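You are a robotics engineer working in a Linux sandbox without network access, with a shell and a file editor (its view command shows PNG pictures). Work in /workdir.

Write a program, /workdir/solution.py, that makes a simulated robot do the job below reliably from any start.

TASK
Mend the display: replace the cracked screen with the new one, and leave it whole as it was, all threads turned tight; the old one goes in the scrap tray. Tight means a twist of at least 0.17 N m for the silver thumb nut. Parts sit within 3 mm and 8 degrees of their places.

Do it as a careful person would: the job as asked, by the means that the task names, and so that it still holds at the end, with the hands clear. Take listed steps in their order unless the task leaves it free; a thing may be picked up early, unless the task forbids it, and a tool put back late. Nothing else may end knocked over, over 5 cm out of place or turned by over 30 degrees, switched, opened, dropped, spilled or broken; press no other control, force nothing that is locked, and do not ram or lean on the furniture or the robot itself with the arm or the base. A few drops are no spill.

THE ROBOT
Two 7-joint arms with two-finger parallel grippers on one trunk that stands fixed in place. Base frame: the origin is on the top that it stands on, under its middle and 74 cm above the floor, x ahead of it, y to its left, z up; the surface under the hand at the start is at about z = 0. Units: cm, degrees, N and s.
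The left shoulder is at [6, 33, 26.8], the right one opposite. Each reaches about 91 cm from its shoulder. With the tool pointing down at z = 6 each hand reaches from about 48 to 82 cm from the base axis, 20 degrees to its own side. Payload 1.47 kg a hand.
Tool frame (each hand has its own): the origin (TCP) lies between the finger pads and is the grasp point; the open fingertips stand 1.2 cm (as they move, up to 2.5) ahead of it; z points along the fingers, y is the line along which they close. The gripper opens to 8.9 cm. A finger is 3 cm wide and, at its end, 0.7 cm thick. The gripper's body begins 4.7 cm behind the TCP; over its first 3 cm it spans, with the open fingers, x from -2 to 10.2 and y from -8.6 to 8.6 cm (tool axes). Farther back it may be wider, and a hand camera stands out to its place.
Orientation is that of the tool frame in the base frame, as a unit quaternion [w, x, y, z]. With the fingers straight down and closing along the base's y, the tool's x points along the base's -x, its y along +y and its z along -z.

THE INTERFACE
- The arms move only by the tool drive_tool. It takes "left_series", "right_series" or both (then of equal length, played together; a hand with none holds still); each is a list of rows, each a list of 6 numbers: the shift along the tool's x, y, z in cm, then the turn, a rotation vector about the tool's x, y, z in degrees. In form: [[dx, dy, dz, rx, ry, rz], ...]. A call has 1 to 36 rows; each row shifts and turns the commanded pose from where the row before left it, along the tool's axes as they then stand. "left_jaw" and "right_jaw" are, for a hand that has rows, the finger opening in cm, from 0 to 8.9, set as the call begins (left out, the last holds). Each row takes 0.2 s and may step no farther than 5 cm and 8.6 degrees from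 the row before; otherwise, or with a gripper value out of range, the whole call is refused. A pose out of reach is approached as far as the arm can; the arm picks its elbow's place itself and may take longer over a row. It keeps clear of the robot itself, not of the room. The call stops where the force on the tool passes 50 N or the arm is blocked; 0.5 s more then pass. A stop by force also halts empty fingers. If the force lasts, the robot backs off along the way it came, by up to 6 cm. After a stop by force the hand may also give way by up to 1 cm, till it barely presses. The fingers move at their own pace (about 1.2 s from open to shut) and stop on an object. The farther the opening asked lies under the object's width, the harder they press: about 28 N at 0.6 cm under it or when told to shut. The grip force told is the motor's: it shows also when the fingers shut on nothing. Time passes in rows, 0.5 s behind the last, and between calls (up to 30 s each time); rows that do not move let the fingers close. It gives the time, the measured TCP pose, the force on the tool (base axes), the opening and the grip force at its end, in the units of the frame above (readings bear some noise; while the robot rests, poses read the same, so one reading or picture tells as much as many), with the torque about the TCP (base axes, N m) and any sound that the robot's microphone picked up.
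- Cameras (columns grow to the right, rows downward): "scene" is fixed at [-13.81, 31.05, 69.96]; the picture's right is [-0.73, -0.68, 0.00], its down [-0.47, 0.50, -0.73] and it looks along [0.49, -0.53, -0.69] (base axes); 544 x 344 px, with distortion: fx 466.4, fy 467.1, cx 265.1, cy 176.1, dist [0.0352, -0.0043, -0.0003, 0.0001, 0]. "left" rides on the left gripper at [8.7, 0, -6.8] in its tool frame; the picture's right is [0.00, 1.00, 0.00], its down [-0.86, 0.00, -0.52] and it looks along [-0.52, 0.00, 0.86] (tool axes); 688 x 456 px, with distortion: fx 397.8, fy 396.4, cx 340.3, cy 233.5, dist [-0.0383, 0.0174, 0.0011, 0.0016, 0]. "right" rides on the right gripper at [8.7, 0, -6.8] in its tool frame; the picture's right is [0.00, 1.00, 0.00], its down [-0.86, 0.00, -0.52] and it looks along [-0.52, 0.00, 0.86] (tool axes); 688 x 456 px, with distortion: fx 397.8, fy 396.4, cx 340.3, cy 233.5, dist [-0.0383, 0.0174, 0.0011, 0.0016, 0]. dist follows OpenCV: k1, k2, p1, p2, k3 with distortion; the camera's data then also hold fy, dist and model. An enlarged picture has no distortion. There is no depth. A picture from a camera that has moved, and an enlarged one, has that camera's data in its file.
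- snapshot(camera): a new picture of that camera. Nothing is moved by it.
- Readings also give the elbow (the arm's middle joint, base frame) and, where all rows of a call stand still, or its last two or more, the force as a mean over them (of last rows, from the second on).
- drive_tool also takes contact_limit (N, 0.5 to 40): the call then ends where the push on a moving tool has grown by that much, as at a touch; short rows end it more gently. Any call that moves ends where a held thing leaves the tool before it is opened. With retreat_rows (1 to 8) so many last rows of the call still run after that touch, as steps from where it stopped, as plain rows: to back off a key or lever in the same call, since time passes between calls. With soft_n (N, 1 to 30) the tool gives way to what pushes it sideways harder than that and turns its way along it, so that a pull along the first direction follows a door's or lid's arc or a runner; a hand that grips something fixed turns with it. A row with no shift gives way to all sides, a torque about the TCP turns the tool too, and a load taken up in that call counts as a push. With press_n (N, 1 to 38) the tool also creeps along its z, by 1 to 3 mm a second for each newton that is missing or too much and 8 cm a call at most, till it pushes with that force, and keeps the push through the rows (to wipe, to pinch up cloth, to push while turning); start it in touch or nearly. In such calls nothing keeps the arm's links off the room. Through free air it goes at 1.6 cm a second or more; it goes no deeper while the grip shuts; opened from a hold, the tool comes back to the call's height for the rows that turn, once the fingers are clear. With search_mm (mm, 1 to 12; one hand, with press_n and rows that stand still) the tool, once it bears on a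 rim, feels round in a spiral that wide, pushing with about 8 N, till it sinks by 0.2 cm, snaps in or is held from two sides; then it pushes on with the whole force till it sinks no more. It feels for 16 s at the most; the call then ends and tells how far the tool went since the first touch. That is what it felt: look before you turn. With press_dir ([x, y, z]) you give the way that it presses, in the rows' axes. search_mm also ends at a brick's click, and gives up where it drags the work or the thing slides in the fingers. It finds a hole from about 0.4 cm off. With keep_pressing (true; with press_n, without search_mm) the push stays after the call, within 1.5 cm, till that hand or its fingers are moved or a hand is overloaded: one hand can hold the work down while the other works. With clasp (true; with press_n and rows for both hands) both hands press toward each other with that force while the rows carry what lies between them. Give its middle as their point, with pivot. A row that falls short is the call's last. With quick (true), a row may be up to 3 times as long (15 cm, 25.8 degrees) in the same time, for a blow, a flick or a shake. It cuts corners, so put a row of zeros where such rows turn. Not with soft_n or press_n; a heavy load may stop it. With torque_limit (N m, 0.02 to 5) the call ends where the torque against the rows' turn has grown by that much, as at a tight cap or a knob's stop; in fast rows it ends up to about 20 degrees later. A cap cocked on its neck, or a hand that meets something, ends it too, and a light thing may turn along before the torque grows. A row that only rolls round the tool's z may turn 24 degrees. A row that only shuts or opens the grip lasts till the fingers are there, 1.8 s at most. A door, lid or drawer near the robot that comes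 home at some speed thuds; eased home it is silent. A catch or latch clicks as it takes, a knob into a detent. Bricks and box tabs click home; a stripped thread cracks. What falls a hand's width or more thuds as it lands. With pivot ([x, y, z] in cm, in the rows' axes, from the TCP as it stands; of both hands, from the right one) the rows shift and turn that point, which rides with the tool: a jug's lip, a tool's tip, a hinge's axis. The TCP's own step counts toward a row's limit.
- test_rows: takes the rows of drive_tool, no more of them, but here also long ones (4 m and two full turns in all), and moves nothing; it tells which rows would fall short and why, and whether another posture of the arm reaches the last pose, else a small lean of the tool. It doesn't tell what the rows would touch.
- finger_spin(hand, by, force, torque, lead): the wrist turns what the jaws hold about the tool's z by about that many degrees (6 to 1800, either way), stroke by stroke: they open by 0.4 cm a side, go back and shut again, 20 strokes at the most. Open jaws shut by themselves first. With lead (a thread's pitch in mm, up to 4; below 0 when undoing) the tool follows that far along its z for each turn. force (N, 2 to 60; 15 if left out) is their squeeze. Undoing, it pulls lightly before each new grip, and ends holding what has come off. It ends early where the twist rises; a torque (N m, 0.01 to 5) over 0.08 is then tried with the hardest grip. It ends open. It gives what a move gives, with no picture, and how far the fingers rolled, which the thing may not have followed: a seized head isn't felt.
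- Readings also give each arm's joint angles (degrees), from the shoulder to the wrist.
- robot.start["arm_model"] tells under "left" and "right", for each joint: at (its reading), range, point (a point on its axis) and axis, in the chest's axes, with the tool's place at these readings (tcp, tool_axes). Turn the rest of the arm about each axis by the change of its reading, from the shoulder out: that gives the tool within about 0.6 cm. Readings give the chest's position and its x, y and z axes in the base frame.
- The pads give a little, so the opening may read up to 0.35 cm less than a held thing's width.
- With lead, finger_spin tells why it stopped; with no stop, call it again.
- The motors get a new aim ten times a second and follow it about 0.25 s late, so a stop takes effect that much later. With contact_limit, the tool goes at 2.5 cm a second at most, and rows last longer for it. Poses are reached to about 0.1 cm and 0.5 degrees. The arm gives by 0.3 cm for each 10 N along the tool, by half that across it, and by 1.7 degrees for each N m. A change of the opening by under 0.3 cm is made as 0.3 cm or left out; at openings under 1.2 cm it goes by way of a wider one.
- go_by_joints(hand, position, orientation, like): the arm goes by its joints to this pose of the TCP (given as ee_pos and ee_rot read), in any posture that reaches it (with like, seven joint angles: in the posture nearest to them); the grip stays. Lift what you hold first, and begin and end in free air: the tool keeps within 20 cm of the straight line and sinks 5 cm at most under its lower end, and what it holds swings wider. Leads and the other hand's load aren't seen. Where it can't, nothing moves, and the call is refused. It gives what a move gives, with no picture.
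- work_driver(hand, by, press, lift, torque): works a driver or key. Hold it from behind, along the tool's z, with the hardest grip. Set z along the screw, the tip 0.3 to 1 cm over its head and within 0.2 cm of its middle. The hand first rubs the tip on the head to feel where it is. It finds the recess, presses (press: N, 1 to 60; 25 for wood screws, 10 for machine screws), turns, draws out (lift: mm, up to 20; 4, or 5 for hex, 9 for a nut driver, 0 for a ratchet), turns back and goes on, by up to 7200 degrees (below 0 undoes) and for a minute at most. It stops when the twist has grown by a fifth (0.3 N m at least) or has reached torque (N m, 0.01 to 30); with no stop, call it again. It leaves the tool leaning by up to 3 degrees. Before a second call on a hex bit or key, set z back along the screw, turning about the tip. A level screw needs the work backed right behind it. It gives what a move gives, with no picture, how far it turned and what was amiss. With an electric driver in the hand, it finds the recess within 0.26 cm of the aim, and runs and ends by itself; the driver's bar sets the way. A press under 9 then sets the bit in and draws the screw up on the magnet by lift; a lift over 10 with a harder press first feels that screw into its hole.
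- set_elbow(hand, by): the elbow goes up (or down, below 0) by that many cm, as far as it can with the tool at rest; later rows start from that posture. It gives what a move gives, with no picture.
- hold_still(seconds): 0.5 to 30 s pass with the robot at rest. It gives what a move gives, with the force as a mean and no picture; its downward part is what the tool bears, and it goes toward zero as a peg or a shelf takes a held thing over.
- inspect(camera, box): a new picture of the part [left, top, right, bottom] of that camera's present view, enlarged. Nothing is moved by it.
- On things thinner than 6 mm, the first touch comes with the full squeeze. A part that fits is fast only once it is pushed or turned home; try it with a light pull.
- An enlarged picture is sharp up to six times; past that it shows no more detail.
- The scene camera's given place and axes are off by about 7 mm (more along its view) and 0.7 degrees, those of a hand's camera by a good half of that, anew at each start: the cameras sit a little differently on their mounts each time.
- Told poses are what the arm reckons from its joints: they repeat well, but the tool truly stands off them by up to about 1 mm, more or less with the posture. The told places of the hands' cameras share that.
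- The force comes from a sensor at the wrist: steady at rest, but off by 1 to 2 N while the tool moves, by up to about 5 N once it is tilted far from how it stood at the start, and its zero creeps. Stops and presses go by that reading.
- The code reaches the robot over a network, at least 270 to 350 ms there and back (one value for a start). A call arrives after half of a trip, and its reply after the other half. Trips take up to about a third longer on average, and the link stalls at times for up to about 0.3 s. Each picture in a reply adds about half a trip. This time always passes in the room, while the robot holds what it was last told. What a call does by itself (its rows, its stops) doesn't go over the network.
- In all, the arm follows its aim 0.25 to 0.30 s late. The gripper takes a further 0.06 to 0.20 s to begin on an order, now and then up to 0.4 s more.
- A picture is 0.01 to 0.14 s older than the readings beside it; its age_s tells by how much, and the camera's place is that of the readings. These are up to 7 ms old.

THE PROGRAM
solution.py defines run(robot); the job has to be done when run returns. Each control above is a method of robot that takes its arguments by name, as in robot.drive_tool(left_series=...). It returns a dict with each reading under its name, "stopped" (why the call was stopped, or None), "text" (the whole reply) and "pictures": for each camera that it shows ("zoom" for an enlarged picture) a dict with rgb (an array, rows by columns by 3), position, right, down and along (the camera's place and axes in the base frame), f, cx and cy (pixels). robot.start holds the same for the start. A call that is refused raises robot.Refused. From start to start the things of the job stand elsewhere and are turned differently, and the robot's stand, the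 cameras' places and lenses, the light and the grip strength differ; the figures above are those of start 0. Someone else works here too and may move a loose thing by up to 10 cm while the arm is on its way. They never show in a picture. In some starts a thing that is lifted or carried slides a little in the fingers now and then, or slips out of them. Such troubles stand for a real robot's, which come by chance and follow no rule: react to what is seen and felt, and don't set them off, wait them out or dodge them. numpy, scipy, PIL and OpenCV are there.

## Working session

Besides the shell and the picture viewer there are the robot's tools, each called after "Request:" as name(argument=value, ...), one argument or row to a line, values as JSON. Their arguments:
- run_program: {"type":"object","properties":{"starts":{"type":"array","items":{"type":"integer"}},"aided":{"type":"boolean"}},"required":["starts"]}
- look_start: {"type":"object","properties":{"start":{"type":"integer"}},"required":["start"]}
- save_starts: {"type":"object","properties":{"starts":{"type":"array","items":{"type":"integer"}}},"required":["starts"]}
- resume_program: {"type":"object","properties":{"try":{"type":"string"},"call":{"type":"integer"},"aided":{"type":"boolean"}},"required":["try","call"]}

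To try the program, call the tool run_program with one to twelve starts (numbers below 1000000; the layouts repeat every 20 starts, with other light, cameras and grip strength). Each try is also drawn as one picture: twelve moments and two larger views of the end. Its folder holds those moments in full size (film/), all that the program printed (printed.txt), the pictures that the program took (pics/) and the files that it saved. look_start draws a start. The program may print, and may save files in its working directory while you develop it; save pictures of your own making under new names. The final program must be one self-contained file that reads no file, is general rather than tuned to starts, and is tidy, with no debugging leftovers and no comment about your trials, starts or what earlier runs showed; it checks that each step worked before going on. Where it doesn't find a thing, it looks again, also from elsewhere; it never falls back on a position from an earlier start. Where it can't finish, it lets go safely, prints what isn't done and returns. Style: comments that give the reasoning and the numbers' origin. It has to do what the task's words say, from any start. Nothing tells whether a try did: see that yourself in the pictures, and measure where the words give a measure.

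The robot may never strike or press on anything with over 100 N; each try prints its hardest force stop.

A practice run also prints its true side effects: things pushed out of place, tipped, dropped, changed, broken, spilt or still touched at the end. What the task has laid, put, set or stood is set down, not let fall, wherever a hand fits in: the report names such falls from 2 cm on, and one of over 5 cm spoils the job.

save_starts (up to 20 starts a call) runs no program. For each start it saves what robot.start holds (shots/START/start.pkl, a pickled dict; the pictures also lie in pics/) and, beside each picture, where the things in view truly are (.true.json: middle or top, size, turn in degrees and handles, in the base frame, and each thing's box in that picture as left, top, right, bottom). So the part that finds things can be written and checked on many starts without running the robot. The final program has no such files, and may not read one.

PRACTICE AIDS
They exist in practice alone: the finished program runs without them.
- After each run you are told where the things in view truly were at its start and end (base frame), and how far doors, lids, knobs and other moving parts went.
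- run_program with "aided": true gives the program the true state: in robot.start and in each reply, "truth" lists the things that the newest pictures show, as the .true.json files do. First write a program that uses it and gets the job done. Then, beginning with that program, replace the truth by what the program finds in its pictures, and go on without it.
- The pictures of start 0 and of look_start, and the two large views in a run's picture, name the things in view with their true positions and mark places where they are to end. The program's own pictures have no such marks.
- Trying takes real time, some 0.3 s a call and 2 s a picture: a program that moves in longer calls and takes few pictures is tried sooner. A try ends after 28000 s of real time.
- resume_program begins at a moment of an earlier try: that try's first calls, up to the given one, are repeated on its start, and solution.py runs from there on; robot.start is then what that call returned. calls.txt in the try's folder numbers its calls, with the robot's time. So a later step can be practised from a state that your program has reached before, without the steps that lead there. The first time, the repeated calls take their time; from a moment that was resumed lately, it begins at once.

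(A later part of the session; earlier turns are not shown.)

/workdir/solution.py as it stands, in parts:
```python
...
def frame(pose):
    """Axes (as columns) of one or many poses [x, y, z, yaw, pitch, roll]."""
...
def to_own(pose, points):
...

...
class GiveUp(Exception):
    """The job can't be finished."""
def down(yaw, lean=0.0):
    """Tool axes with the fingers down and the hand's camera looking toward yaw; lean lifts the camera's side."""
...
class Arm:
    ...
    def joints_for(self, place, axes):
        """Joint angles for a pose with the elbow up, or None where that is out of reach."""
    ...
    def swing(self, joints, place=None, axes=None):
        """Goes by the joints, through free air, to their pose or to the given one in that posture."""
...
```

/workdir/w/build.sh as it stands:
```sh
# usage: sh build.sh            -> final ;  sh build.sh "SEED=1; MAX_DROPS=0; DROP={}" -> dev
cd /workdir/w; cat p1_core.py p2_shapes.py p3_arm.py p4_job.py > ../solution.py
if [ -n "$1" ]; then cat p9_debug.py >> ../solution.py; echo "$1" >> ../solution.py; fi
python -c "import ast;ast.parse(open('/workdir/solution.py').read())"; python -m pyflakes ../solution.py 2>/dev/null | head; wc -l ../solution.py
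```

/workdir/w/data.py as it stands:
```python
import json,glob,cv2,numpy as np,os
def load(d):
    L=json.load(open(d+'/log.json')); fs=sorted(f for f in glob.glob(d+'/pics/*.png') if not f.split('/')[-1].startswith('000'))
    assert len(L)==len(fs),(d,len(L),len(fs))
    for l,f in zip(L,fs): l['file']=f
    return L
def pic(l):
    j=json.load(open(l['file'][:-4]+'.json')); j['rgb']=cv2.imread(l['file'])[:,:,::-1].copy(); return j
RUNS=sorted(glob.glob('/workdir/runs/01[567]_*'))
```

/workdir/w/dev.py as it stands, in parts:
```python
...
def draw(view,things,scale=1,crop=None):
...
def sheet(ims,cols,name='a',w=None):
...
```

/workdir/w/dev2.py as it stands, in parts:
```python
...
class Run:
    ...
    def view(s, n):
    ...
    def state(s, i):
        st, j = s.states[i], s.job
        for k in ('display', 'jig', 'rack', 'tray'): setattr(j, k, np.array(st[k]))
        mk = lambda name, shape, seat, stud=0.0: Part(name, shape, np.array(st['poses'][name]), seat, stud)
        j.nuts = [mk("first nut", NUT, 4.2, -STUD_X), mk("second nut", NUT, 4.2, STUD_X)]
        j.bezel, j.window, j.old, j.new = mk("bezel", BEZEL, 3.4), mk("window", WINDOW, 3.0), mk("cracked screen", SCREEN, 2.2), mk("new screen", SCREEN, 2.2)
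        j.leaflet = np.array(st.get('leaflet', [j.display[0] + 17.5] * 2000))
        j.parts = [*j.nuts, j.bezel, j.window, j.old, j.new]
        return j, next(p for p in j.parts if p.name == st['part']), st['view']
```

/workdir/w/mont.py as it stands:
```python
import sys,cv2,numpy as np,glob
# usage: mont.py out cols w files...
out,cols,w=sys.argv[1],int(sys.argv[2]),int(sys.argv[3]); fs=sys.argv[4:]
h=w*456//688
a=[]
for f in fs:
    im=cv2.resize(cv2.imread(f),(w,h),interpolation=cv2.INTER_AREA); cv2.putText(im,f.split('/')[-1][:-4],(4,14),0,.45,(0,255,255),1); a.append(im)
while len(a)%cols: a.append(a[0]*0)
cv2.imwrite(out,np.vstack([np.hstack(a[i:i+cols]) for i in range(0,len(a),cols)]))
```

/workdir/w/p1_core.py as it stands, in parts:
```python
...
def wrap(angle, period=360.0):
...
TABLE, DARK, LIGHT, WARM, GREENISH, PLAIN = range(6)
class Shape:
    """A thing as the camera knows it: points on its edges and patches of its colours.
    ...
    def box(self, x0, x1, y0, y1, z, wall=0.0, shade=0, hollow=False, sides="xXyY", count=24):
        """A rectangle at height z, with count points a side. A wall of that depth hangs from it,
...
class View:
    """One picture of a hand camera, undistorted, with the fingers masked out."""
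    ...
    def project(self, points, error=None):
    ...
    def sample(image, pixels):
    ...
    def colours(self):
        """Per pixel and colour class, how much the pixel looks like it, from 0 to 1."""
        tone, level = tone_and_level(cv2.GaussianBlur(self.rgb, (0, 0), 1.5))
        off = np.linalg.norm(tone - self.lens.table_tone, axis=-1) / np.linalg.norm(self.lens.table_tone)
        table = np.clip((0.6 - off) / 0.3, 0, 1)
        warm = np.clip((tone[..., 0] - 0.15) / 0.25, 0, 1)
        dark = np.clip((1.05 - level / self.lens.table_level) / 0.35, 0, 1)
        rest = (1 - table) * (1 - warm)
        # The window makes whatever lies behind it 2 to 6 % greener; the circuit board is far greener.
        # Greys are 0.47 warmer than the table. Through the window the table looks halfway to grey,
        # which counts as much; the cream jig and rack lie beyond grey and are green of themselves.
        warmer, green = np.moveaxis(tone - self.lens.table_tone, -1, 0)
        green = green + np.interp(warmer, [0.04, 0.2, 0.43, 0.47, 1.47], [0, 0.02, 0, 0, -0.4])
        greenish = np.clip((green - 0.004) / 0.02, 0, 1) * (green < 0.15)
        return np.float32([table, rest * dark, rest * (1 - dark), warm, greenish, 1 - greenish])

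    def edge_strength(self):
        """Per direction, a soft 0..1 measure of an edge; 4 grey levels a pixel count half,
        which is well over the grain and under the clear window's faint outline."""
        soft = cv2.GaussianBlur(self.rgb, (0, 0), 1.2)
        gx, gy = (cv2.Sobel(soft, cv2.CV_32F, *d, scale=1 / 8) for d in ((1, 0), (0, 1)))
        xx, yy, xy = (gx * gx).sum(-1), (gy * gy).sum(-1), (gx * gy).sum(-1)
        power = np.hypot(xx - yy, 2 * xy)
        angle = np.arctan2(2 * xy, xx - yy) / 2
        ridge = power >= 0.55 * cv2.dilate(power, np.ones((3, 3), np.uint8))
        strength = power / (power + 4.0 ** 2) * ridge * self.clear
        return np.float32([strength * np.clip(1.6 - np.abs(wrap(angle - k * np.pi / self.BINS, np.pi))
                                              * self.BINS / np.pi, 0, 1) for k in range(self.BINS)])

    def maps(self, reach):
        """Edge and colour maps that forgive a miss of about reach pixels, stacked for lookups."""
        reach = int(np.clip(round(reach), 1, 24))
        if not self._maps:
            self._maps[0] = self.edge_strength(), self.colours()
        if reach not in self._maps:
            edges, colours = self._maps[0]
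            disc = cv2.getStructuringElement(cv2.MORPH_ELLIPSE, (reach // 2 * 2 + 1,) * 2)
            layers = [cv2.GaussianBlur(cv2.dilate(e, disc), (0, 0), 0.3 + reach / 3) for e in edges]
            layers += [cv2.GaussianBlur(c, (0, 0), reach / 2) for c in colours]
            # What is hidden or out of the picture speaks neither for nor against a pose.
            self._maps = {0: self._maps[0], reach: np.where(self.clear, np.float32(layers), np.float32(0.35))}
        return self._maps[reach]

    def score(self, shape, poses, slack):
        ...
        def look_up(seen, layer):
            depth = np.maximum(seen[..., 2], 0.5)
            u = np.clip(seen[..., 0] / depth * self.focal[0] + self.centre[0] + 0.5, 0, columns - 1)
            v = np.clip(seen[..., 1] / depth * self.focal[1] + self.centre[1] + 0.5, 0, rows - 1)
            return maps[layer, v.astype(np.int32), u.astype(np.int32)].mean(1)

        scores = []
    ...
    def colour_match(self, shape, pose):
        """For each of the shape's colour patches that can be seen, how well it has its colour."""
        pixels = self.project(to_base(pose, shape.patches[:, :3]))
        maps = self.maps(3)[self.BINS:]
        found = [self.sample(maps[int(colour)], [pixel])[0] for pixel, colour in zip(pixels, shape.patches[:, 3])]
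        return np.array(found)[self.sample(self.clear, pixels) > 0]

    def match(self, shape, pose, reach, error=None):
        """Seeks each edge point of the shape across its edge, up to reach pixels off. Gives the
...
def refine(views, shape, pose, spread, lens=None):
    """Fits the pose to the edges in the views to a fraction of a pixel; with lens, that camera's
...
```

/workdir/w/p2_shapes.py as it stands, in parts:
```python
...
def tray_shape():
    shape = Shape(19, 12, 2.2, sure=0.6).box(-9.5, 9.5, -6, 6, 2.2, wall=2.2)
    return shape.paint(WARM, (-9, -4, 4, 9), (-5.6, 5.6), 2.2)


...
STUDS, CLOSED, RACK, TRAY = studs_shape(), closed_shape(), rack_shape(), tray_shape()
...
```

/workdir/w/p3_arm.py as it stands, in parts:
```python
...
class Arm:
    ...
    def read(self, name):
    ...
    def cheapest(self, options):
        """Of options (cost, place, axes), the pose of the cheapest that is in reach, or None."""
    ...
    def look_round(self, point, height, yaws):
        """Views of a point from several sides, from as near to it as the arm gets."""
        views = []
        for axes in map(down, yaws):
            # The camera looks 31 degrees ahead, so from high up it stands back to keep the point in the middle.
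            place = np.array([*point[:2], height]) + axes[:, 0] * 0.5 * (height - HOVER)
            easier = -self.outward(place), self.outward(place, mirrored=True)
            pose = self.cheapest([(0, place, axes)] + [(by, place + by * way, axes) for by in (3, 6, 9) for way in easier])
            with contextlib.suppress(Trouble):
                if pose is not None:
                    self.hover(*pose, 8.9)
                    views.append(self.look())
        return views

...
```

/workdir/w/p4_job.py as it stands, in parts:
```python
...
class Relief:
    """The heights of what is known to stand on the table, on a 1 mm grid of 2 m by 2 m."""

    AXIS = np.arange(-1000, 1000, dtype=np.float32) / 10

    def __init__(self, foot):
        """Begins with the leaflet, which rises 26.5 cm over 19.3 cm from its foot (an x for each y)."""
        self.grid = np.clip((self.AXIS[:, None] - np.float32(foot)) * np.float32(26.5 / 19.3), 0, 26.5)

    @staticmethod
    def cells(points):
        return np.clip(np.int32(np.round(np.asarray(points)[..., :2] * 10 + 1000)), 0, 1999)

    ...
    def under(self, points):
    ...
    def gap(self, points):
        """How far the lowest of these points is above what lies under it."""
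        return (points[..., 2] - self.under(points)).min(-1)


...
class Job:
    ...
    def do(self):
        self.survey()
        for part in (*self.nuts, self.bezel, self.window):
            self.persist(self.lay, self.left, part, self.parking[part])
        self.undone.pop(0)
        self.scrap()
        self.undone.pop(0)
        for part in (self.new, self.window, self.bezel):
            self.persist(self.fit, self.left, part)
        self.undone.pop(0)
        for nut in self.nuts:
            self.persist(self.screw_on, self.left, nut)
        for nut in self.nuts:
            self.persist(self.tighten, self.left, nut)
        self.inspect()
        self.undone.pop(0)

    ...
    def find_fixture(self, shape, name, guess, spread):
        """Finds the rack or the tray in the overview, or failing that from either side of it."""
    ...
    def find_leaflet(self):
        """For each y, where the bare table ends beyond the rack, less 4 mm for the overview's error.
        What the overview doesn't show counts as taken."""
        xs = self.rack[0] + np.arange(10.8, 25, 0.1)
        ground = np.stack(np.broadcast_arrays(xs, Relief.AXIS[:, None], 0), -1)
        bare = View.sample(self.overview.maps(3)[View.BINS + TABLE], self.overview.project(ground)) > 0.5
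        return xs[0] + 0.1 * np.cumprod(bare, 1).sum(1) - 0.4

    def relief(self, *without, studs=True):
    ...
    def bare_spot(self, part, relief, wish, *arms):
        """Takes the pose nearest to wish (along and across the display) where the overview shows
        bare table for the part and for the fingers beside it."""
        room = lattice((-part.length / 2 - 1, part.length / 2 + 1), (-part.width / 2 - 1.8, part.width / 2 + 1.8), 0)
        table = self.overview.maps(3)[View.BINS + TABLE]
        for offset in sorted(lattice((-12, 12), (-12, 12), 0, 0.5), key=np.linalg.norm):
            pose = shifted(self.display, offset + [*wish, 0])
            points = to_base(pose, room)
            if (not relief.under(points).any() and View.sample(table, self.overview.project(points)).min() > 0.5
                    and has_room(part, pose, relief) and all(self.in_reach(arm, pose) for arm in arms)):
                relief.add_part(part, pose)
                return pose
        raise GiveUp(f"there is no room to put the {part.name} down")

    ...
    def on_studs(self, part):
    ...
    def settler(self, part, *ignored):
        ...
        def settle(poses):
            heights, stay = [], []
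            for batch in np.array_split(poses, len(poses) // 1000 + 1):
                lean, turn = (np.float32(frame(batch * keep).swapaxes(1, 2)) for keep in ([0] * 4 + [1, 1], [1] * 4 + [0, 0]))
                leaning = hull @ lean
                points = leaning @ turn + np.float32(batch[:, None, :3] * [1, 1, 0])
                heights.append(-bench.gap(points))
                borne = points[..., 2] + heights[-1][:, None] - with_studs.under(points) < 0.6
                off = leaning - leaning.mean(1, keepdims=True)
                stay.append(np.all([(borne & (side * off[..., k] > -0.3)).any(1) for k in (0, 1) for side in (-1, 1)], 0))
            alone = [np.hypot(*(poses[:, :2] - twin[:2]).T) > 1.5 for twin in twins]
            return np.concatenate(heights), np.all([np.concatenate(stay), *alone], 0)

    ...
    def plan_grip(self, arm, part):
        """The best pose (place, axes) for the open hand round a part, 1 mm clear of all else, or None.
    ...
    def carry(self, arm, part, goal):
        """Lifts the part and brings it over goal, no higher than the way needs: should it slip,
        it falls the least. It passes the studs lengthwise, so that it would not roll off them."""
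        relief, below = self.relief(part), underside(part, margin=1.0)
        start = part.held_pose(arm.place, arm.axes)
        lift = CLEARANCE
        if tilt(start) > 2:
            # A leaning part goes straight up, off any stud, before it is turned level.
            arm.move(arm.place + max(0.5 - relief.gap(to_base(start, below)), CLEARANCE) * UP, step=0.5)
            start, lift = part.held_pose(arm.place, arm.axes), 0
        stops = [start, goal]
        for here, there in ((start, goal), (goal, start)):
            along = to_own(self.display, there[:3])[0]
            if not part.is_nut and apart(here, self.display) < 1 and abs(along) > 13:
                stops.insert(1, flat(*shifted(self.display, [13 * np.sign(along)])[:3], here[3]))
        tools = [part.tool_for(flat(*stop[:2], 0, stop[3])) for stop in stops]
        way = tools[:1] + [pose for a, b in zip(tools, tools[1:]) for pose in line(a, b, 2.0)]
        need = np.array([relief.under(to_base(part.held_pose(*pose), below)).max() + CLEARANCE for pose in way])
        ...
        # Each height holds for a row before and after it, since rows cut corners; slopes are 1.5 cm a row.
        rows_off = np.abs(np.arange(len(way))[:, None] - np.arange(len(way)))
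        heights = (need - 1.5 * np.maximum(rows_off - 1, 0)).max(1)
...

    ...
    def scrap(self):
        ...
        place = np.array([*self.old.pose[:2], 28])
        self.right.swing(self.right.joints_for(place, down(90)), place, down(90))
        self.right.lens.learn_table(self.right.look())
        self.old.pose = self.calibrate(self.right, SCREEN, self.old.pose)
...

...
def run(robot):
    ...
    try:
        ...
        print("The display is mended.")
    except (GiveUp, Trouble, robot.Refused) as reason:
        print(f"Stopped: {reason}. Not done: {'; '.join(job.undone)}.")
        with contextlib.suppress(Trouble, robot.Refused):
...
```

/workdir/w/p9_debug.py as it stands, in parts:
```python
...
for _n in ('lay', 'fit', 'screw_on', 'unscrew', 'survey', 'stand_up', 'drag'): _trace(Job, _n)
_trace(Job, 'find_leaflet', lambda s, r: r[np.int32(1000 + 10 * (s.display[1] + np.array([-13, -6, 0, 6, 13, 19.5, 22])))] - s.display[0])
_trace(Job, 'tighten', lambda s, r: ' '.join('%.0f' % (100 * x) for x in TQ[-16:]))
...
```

```bash
cd /workdir/w; cp p1_core.py p1_v6.py; cp p4_job.py p4_v6.py; python - <<'E'
import re
def sub(f, a, b):
    s = open(f).read(); assert s.count(a) == 1, (f, a, s.count(a)); open(f, 'w').write(s.replace(a, b))
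f = 'p1_core.py'
sub(f, '''        return np.float32([table, rest * dark, rest * (1 - dark), warm, greenish, 1 - greenish])
''', '''        return table, rest * dark, rest * (1 - dark), warm, greenish, 1 - greenish
''')
sub(f, '''        return np.float32([strength * np.clip(1.6 - np.abs(wrap(angle - k * np.pi / self.BINS, np.pi))
                                              * self.BINS / np.pi, 0, 1) for k in range(self.BINS)])
''', '''        return [strength * np.clip(1.6 - np.abs(wrap(angle * self.BINS / np.pi - k, self.BINS)), 0, 1)
                for k in range(self.BINS)]
''')
sub(f, '''        """Edge and colour maps that forgive a miss of about reach pixels, stacked for lookups."""
''', '''        """Edge and colour maps that forgive a miss of about reach pixels, stacked for lookups.
        They run from 0 to 255, since bytes take a quarter of the memory."""
''')
sub(f, '''            self._maps[0] = self.edge_strength(), self.colours()
''', '''            self._maps[0] = [[cv2.convertScaleAbs(layer, alpha=255) for layer in make()]
                             for make in (self.edge_strength, self.colours)]
''')
sub(f, '''np.where(self.clear, np.float32(layers), np.float32(0.35))}''', '''np.where(self.clear, np.uint8(layers), np.uint8(89))}''')
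sub(f, '''v.astype(np.int32), u.astype(np.int32)].mean(1)
''', '''v.astype(np.int32), u.astype(np.int32)].mean(1) / 255
''')
sub(f, '''        return np.array(found)[self.sample(self.clear, pixels) > 0]
''', '''        return np.array(found)[self.sample(self.clear, pixels) > 0] / 255

    def bare(self, points):
        """Whether the picture shows the bare table at each of these points."""
        return self.sample(self.maps(3)[self.BINS + TABLE], self.project(points)) > 127
''')
f = 'p4_job.py'
sub(f, '''        bare = View.sample(self.overview.maps(3)[View.BINS + TABLE], self.overview.project(ground)) > 0.5
        return xs[0] + 0.1 * np.cumprod(bare, 1).sum(1) - 0.4
''', '''        return xs[0] + 0.1 * np.cumprod(self.overview.bare(ground), 1).sum(1) - 0.4
''')
sub(f, '''        table = self.overview.maps(3)[View.BINS + TABLE]
''', '')
sub(f, '''            if (not relief.under(points).any() and View.sample(table, self.overview.project(points)).min() > 0.5
''', '''            if (not relief.under(points).any() and self.overview.bare(points).all()
''')
sub(f, "on a 1 mm grid of 2 m by 2 m.", "on a 1 mm grid up to 75 cm from the base.")
sub(f, "np.arange(-1000, 1000, dtype=np.float32) / 10", "np.arange(-750, 750, dtype=np.float32) / 10")
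sub(f, "* 10 + 1000)), 0, 1999)", "* 10 + 750)), 0, 1499)")
sub('p9_debug.py', "np.int32(1000 + 10", "np.int32(750 + 10")
sub('dev2.py', "* 2000))", "* 2000)); j.leaflet = j.leaflet[250:1750] if len(j.leaflet) == 2000 else j.leaflet")
E
python t23.py; cd ../runs; for k in TRAY RACK; do grep -h "find_fixture $k" 0[345]*/printed.txt | grep -o "q[01]\.[0-9]*" | sort | awk '{a[NR]=$1} END {print NR, a[1],a[2],a[3],a[4],a[5],a[6],a[7],a[8], "median", a[int(NR/2)]}'; done; grep -c "find_fixture.*LOW" */printed.txt | grep -v ":0"
```

```text
import                       now   94 MB peak   94 MB  cpu 0.8
(array([ 27.9 , -19.09,   0.  ,  90.01,   0.  ,   0.  ]), np.float64(0.9891543187692552))
overview                     now  172 MB peak  195 MB  cpu 5.3
views                        now  172 MB peak  195 MB  cpu 5.4
[ 28.06 -19.33   3.    90.01   0.     0.  ] 0.6885890383463762
search                       now  266 MB peak  266 MB  cpu 21.4
[ 27.71 -19.27   2.81  90.09   0.05  -6.66] 0.6962584303213755
search                       now  266 MB peak  266 MB  cpu 26.7
[ 27.68 -11.72   3.72  88.94  34.56   2.18] 0.7838278178144725
search                       now  255 MB peak  288 MB  cpu 39.3
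[ 28.06 -19.33   3.    90.01   0.     0.  ] 0.6885890383463762
search                       now  287 MB peak  288 MB  cpu 54.1
[ 27.71 -19.27   2.81  90.09   0.05  -6.66] 0.6962584303213755
search                       now  287 MB peak  288 MB  cpu 58.9
[ 27.71 -11.74   3.64  89.36  34.02   2.64] 0.7530153699991399
search                       now  296 MB peak  296 MB  cpu 69.4
44 q0.60 q0.65 q0.69 q0.72 q0.74 q0.74 q0.74 q0.76 median q0.83
44 q0.73 q0.76 q0.76 q0.76 q0.76 q0.77 q0.77 q0.77 median q0.80
```

```bash
cd /workdir/w; sed -n '/^def draw(/,/^import pickle/p' dev.py | head -20; ls ../runs/057_start0/pics | head -12; grep "find_fixture TRAY" ../runs/05[467]*/printed.txt | awk '{print $1, $(NF-1), $NF}' | sed 's/..\/runs\///; s/\/printed.txt://' | sort -k2 | head -8; python mont.py a.png 2 600 $(ls ../runs/057_start0/pics/*left.png | sed -n 2p) $(ls ../runs/056_start51/pics/*left.png | sed -n 2p)
```

```text
def draw(view,things,scale=1,crop=None):
    im=np.ascontiguousarray(view.rgb[:,:,::-1].clip(0,255).astype(np.uint8))
    im=cv2.resize(im,None,fx=scale,fy=scale,interpolation=cv2.INTER_CUBIC)
    cs,_=cv2.findContours(view.clear.copy(),cv2.RETR_LIST,cv2.CHAIN_APPROX_SIMPLE)
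    cv2.drawContours(im,[np.int32(c*scale) for c in cs],-1,(255,0,255),1)
    for shape,pose in things:
        pts,seen,across,w=view.match(shape,pose,2); at=view.project(to_base(pose,pts))
        ok=(w>0)&(np.abs(((at-seen)*across).sum(1))<1.2)
        for p,o in zip(at,ok): cv2.circle(im,tuple(np.int32(np.round(((p+.5)*scale-.5)*16))),16,(0,255,0) if o else (0,0,255),-1,cv2.LINE_AA,4)
    if crop: im=im[crop[1]*scale:crop[3]*scale,crop[0]*scale:crop[2]*scale]
    return im
def sheet(ims,cols,name='a',w=None):
    if w: ims=[cv2.resize(i,(w,w*i.shape[0]//i.shape[1]),interpolation=cv2.INTER_AREA) for i in ims]
    ims=list(ims)
    while len(ims)%cols: ims.append(ims[0]*0)
    cv2.imwrite('/workdir/w/%s.png'%name,np.vstack([np.hstack(ims[i:i+cols]) for i in range(0,len(ims),cols)]))
def rect(view,pose,z,hx,hy,s=60):
    xs=np.arange(-hx*s,hx*s+1)/s; ys=-np.arange(-hy*s,hy*s+1)/s
    g=np.stack([*np.meshgrid(xs,ys),np.full((len(ys),len(xs)),z)],-1)
    im=np.ascontiguousarray(view.sample(view.rgb,view.project(to_base(pose,g)))[:,:,::-1].clip(0,255).astype(np.uint8))
000_left.json
000_left.png
000_right.json
000_right.png
000_scene.json
000_scene.png
009_left.json
009_left.png
014_left.json
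014_left.png
019_left.json
019_left.png
057_start0 q0.60 17s
056_start51 q0.69 9s
057_start8 q0.72 9s
057_start6 q0.74 10s
057_start10 q0.74 7s
056_start55 q0.74 8s
057_start13 q0.76 11s
056_start60 q0.76 16s
```

View /workdir/w/a.png

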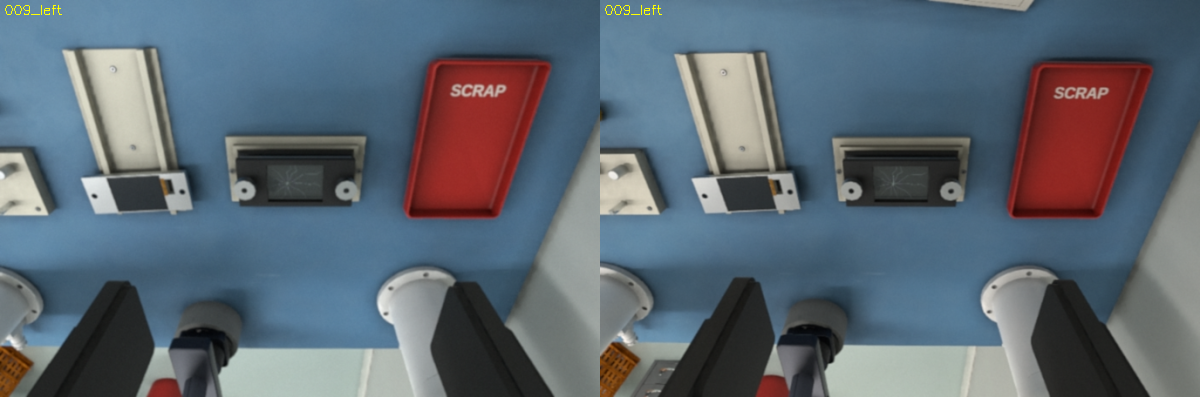

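```bash
cd /workdir/w; cat > t24.py <<'E'
exec(open('/workdir/w/dev2.py').read())
ims = []
for name in ('056_start51', '057_start8', '056_start55'):
    r = Run(name); v = r.view(0)
    pose = np.array([f for f in r.log[0]['found'] if f[0] == 'TRAY'][0][1])
    c = v.project(pose[:3]).astype(int)
    ims.append(draw(v, [(TRAY, pose)], 2, (c[0] - 100, max(c[1] - 120, 0), c[0] + 100, max(c[1] - 120, 0) + 240)))
    print(name, refine([v], TRAY, pose, [1, 1, 0, 3, 0, 0]), v.colour_match(TRAY, pose))
h = min(i.shape[0] for i in ims); w = min(i.shape[1] for i in ims); sheet([i[:h, :w] for i in ims], 3)
E
python t24.py
```

```text
056_start51 (array([ 31.59, -34.02,   0.  , 180.07,   0.  ,   0.  ]), np.float64(0.4895833333333333)) [1.   0.99 1.   1.   1.   0.99 0.87 0.78]
057_start8 (array([ 26.65, -44.13,   0.  , 180.1 ,   0.  ,   0.  ]), np.float64(0.6190476190476191)) [1.   1.   1.   0.67 0.99 0.39]
056_start55 (array([ 31.35, -39.18,   0.  , 179.62,   0.  ,   0.  ]), np.float64(0.6739130434782609)) [1.   1.   0.82 1.   0.79 0.94 0.36]
```

View /workdir/w/a.png

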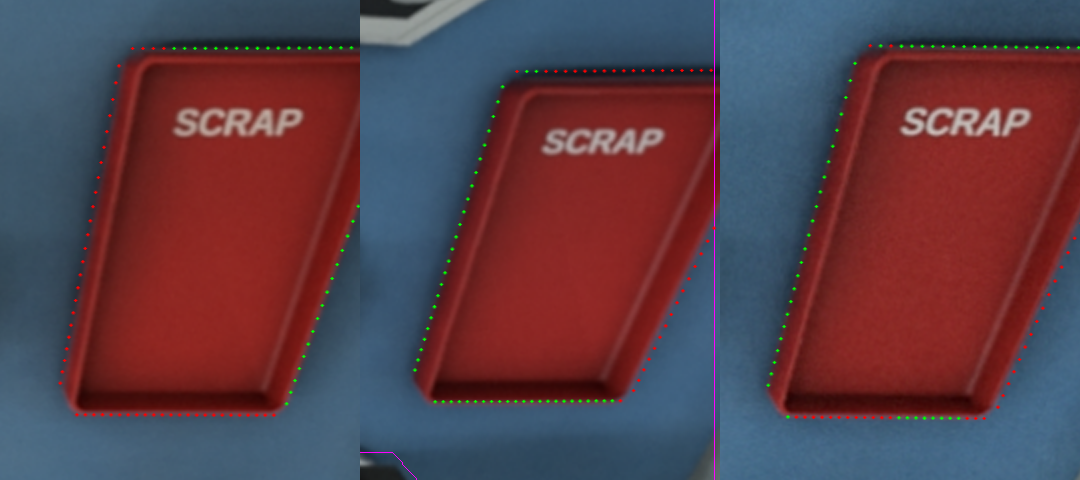

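```bash
cd /workdir/w; cat > t25.py <<'E'
exec(open('/workdir/w/dev2.py').read())
data = []
for d in sorted(glob.glob('/workdir/runs/05[467]_*')):
    if not os.path.exists(d + '/log2.json'): continue
    r = Run(os.path.basename(d)); v = r.view(0)
    data.append((v, np.array([f for f in r.log[0]['found'] if f[0] == 'TRAY'][0][1])))
print(len(data))
res = []
for hx, hy, wall in itertools.product((9.3, 9.4, 9.5), (5.8, 5.9, 6.0), (1.4, 1.8, 2.2)):
    s = Shape(19, 12, 2.2, 0.6).box(-hx, hx, -hy, hy, 2.2, wall=wall)
    q = np.array([refine([v], s, p, [1, 1, 0, 3, 0, 0])[1] for v, p in data])
    res.append((q.mean(), q.min(), hx, hy, wall))
for x in sorted(res)[::-1][:6] + [r for r in res if r[2:] == (9.5, 6.0, 2.2)]: print(np.array(x))
E
python t25.py
```

```text
34
[0.98 0.92 9.4  6.   1.8 ]
[0.98 0.82 9.4  5.9  1.8 ]
[0.95 0.74 9.3  5.9  2.2 ]
[0.93 0.77 9.3  6.   1.8 ]
[0.92 0.71 9.3  5.9  1.8 ]
[0.92 0.64 9.5  6.   1.4 ]
[0.71 0.49 9.5  6.   2.2 ]
```

```bash
cd /workdir/w; python - <<'E'
s = open('p2_shapes.py').read()
a = "    shape = Shape(19, 12, 2.2, sure=0.6).box(-9.5, 9.5, -6, 6, 2.2, wall=2.2)\n"
b = "    # Its edges are rounded, so it looks 1 mm smaller all round than it is.\n    shape = Shape(19, 12, 2.2, sure=0.6).box(-9.4, 9.4, -5.95, 5.95, 2.2, wall=1.8)\n"
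assert a in s; open('p2_shapes.py', 'w').write(s.replace(a, b))
E
cat > t26.py <<'E'
import glob, re, collections, numpy as np
q = collections.defaultdict(list)
for f in glob.glob('/workdir/runs/036_*/printed.txt') + glob.glob('/workdir/runs/05[467]_*/printed.txt'):
    for l in open(f):
        m = re.match(r'\s+#\d+ (\w+) (\w+) \[.*\] q([\d.]+)', l)
        if m and m[1] != 'seek': q[m[1], m[2]].append(float(m[3]))
for k, v in sorted(q.items()): print(k, len(v), np.sort(v)[:12], np.median(v))
E
python t26.py
```

```text
('calibrate', 'CLOSED') 180 [0.86 0.87 0.87 0.87 0.89 0.89 0.89 0.89 0.89 0.89 0.9  0.91] 0.97
('calibrate', 'SCREEN') 65 [0.89 0.9  0.91 0.91 0.92 0.92 0.92 0.92 0.92 0.93 0.93 0.93] 0.96
('find_fixture', 'RACK') 36 [0.73 0.76 0.76 0.76 0.77 0.77 0.78 0.78 0.78 0.78 0.78 0.79] 0.8
('find_fixture', 'TRAY') 36 [0.6  0.69 0.72 0.74 0.74 0.74 0.76 0.76 0.76 0.77 0.78 0.78] 0.825
('find_studs', 'STUDS') 307 [0.54 0.58 0.62 0.62 0.62 0.65 0.67 0.69 0.73 0.73 0.75 0.75] 0.92
('inspect', 'CLOSED') 33 [0.92 0.92 0.93 0.93 0.94 0.94 0.94 0.94 0.95 0.95 0.95 0.95] 0.96
('inspect', 'SCREEN') 33 [0.93 0.95 0.95 0.96 0.97 0.97 0.97 0.98 0.98 0.98 0.98 0.98] 0.98
('recognise', 'BEZEL') 141 [0.67 0.69 0.69 0.69 0.7  0.71 0.71 0.72 0.72 0.72 0.73 0.73] 0.83
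('recognise', 'NUT') 376 [0.   0.   0.   0.   0.61 1.   1.   1.   1.   1.   1.   1.  ] 1.0
('recognise', 'SCREEN') 221 [0.   0.31 0.87 0.88 0.88 0.88 0.88 0.88 0.88 0.89 0.89 0.89] 0.97
('recognise', 'WINDOW') 133 [0.86 0.87 0.87 0.87 0.87 0.87 0.87 0.87 0.87 0.87 0.88 0.88] 0.95
('scrap', 'SCREEN') 68 [0.61 0.62 0.64 0.64 0.64 0.65 0.65 0.65 0.66 0.66 0.66 0.67] 0.8400000000000001
('screw_on', 'NUT') 66 [1. 1. 1. 1. 1. 1. 1. 1. 1. 1. 1. 1.] 1.0
('survey', 'CLOSED') 36 [0.89 0.89 0.89 0.91 0.92 0.92 0.92 0.93 0.93 0.93 0.93 0.93] 0.96
('survey', 'SCREEN') 36 [0.9  0.92 0.92 0.92 0.93 0.93 0.93 0.94 0.95 0.95 0.95 0.95] 0.96
```

```bash
cd /workdir/w; python - <<'E'
def sub(f, a, b):
    s = open(f).read(); assert s.count(a) == 1, (f, a, s.count(a)); open(f, 'w').write(s.replace(a, b))
f = 'p4_job.py'
sub(f, "self.under(points)).min(-1)", "self.under(points)).min(-1, initial=np.inf)")
sub(f, '''        for nut in self.nuts:
            if not part.is_nut and not self.on_studs(nut) and (np.abs(to_own(level, nut.pose[:3])[:2]) < [12, 7]).all():
''', '''        for nut in [] if part.is_nut else self.nuts:
            near = (np.abs(to_own(level, nut.pose[:3])[:2]) < [12, 7]).all()
            if near and not self.on_studs(nut) and self.plan_grip(arm, nut):
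''')
sub(f, '''        self.right.swing(self.right.joints_for(place, down(90)), place, down(90))
''', '''        joints = self.right.joints_for(place, down(90))
        if joints is None:
            raise GiveUp("the right arm does not get above the cracked screen")
        self.right.swing(joints, place, down(90))
''')
sub(f, '''    except (GiveUp, Trouble, robot.Refused) as reason:
''', '''    except Exception as reason:    # whatever ends the job, the hands have to let go and rise
''')
E
sh build.sh; cd ..; awk 'length > 120 {print FILENAME": "FNR": "length}' solution.py; python - <<'E'
import ast, re
s = open('/workdir/solution.py').read(); t = ast.parse(s)
names = [n.name for n in ast.walk(t) if isinstance(n, (ast.FunctionDef, ast.ClassDef))] + [x.id for n in t.body if isinstance(n, ast.Assign) for tt in n.targets for x in ast.walk(tt) if isinstance(x, ast.Name)]
print([n for n in names if len(re.findall(r'\b' + n + r'\b', s)) < 2])
E
grep -n -i -E "trial|start [0-9]|earlier|debug|run[s ]|todo" solution.py
```

```text
1558 ../solution.py
solution.py: 673: 123
solution.py: 1097: 126
solution.py: 1103: 122
solution.py: 1387: 126
[]
79:    Its origin is the middle of its underside and its x runs along its length.
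99:            run = np.linspace(lo, hi, count + 2)[1:-1]
202:        They run from 0 to 255, since bytes take a quarter of the memory."""
234:            points, run = shape.outline(((place - batch[:, :3])[:, None] @ own)[:, 0], pick)
235:            seen, run = np.float32(points) @ turn + origin, np.float32(run) @ turn
259:        points, run = shape.outline(to_own(pose, self.camera(error)[0]))
261:        run = (ahead - at) / np.maximum(np.linalg.norm(ahead - at, axis=1, keepdims=True), 1e-9)
1498:        """Sets a nut on its stud and runs it down until it meets the bezel."""
1515:            raise Trouble("it has not run down its thread")
```

```bash
cd /workdir/w; python - <<'E'
def sub(f, a, b):
    s = open(f).read(); assert s.count(a) == 1, (f, a, s.count(a)); open(f, 'w').write(s.replace(a, b))
sub('p3_arm.py', '''            pose = self.cheapest([(0, place, axes)] + [(by, place + by * way, axes) for by in (3, 6, 9) for way in easier])
''', '''            aside = [(by, place + by * way, axes) for by in (3, 6, 9) for way in easier]
            pose = self.cheapest([(0, place, axes), *aside])
''')
f = 'p4_job.py'
sub(f, '''                lean, turn = (np.float32(frame(batch * keep).swapaxes(1, 2)) for keep in ([0] * 4 + [1, 1], [1] * 4 + [0, 0]))
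''', '''                lean, turn = (np.float32(frame(batch * angles).swapaxes(1, 2))
                              for angles in ([0, 0, 0, 0, 1, 1], [0, 0, 0, 1, 0, 0]))
''')
sub(f, '''                stay.append(np.all([(borne & (side * off[..., k] > -0.3)).any(1) for k in (0, 1) for side in (-1, 1)], 0))
''', '''                sides = [side * off[..., k] > -0.3 for k in (0, 1) for side in (-1, 1)]
                stay.append(np.all([(borne & side).any(1) for side in sides], 0))
''')
sub(f, '''        rows_off = np.abs(''', '''        rows_off = np.abs(''')
E
sh build.sh; cd ..; awk 'length > 120 {print FNR": "$0}' solution.py
```

```text
1561 ../solution.py
1390:         """Frees the hand after a trouble. A part that is still held goes to its waiting place or, failing that, the table."""
```

```bash
cd /workdir/w; python - <<'E'
s = open('p4_job.py').read()
a = '"""Frees the hand after a trouble. A part that is still held goes to its waiting place or, failing that, the table."""'
b = '"""Frees the hand after a trouble. A part that is still held goes to its waiting place, or else the table."""'
assert a in s; open('p4_job.py', 'w').write(s.replace(a, b))
E
sh build.sh; python t23.py | tail -4; cp ../solution.py sol_058.py; head -c 600 ../solution.py
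```

```text
1561 ../solution.py
[ 27.71 -19.27   2.81  90.09   0.05  -6.66] 0.6962584303213755
search                       now  287 MB peak  293 MB  cpu 62.1
[ 27.71 -11.74   3.64  89.36  34.02   2.64] 0.7530153699991399
search                       now  296 MB peak  296 MB  cpu 73.3
import contextlib
import itertools
import re

import cv2
import numpy as np
from scipy.optimize import least_squares
from scipy.spatial.transform import Rotation

UP = np.array([0.0, 0.0, 1.0])


# ---------------------------------------------------------------- poses

def frame(pose):
    """Axes (as columns) of one or many poses [x, y, z, yaw, pitch, roll]."""
    pose = np.asarray(pose)
    angles = np.radians(np.moveaxis(pose[..., 3:], -1, 0))
    (ca, cb, cc), (sa, sb, sc) = np.cos(angles), np.sin(angles)
    cells = [ca * cb, ca * sb * sc - sa * cc, ca * sb * cc + sa * sc,
             s
```

```bash
cd /workdir/w; python - <<'E'
s = open('p1_core.py').read()
head = '''"""Mends the panel display: replaces its cracked screen with the new one.

The display is a stack on two studs: screen, window, bezel and two thumb nuts. The left hand
takes the stack apart, lays the cracked screen in the scrap tray (by way of the right hand where
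the tray is out of its reach), builds the stack up again and tightens the nuts by the wrist's torque.
Things are found by fitting their outlines to pictures of the hand's camera, whose mount is
calibrated first. Each step is checked by sight or by touch, and a part that has been moved or
has slipped is sought anew. Units are cm, degrees, N and N m, in the base frame.
"""
'''
open('p1_core.py', 'w').write(head + s)
E
sh build.sh; cp ../solution.py sol_058.py
```

```text
1570 ../solution.py
```

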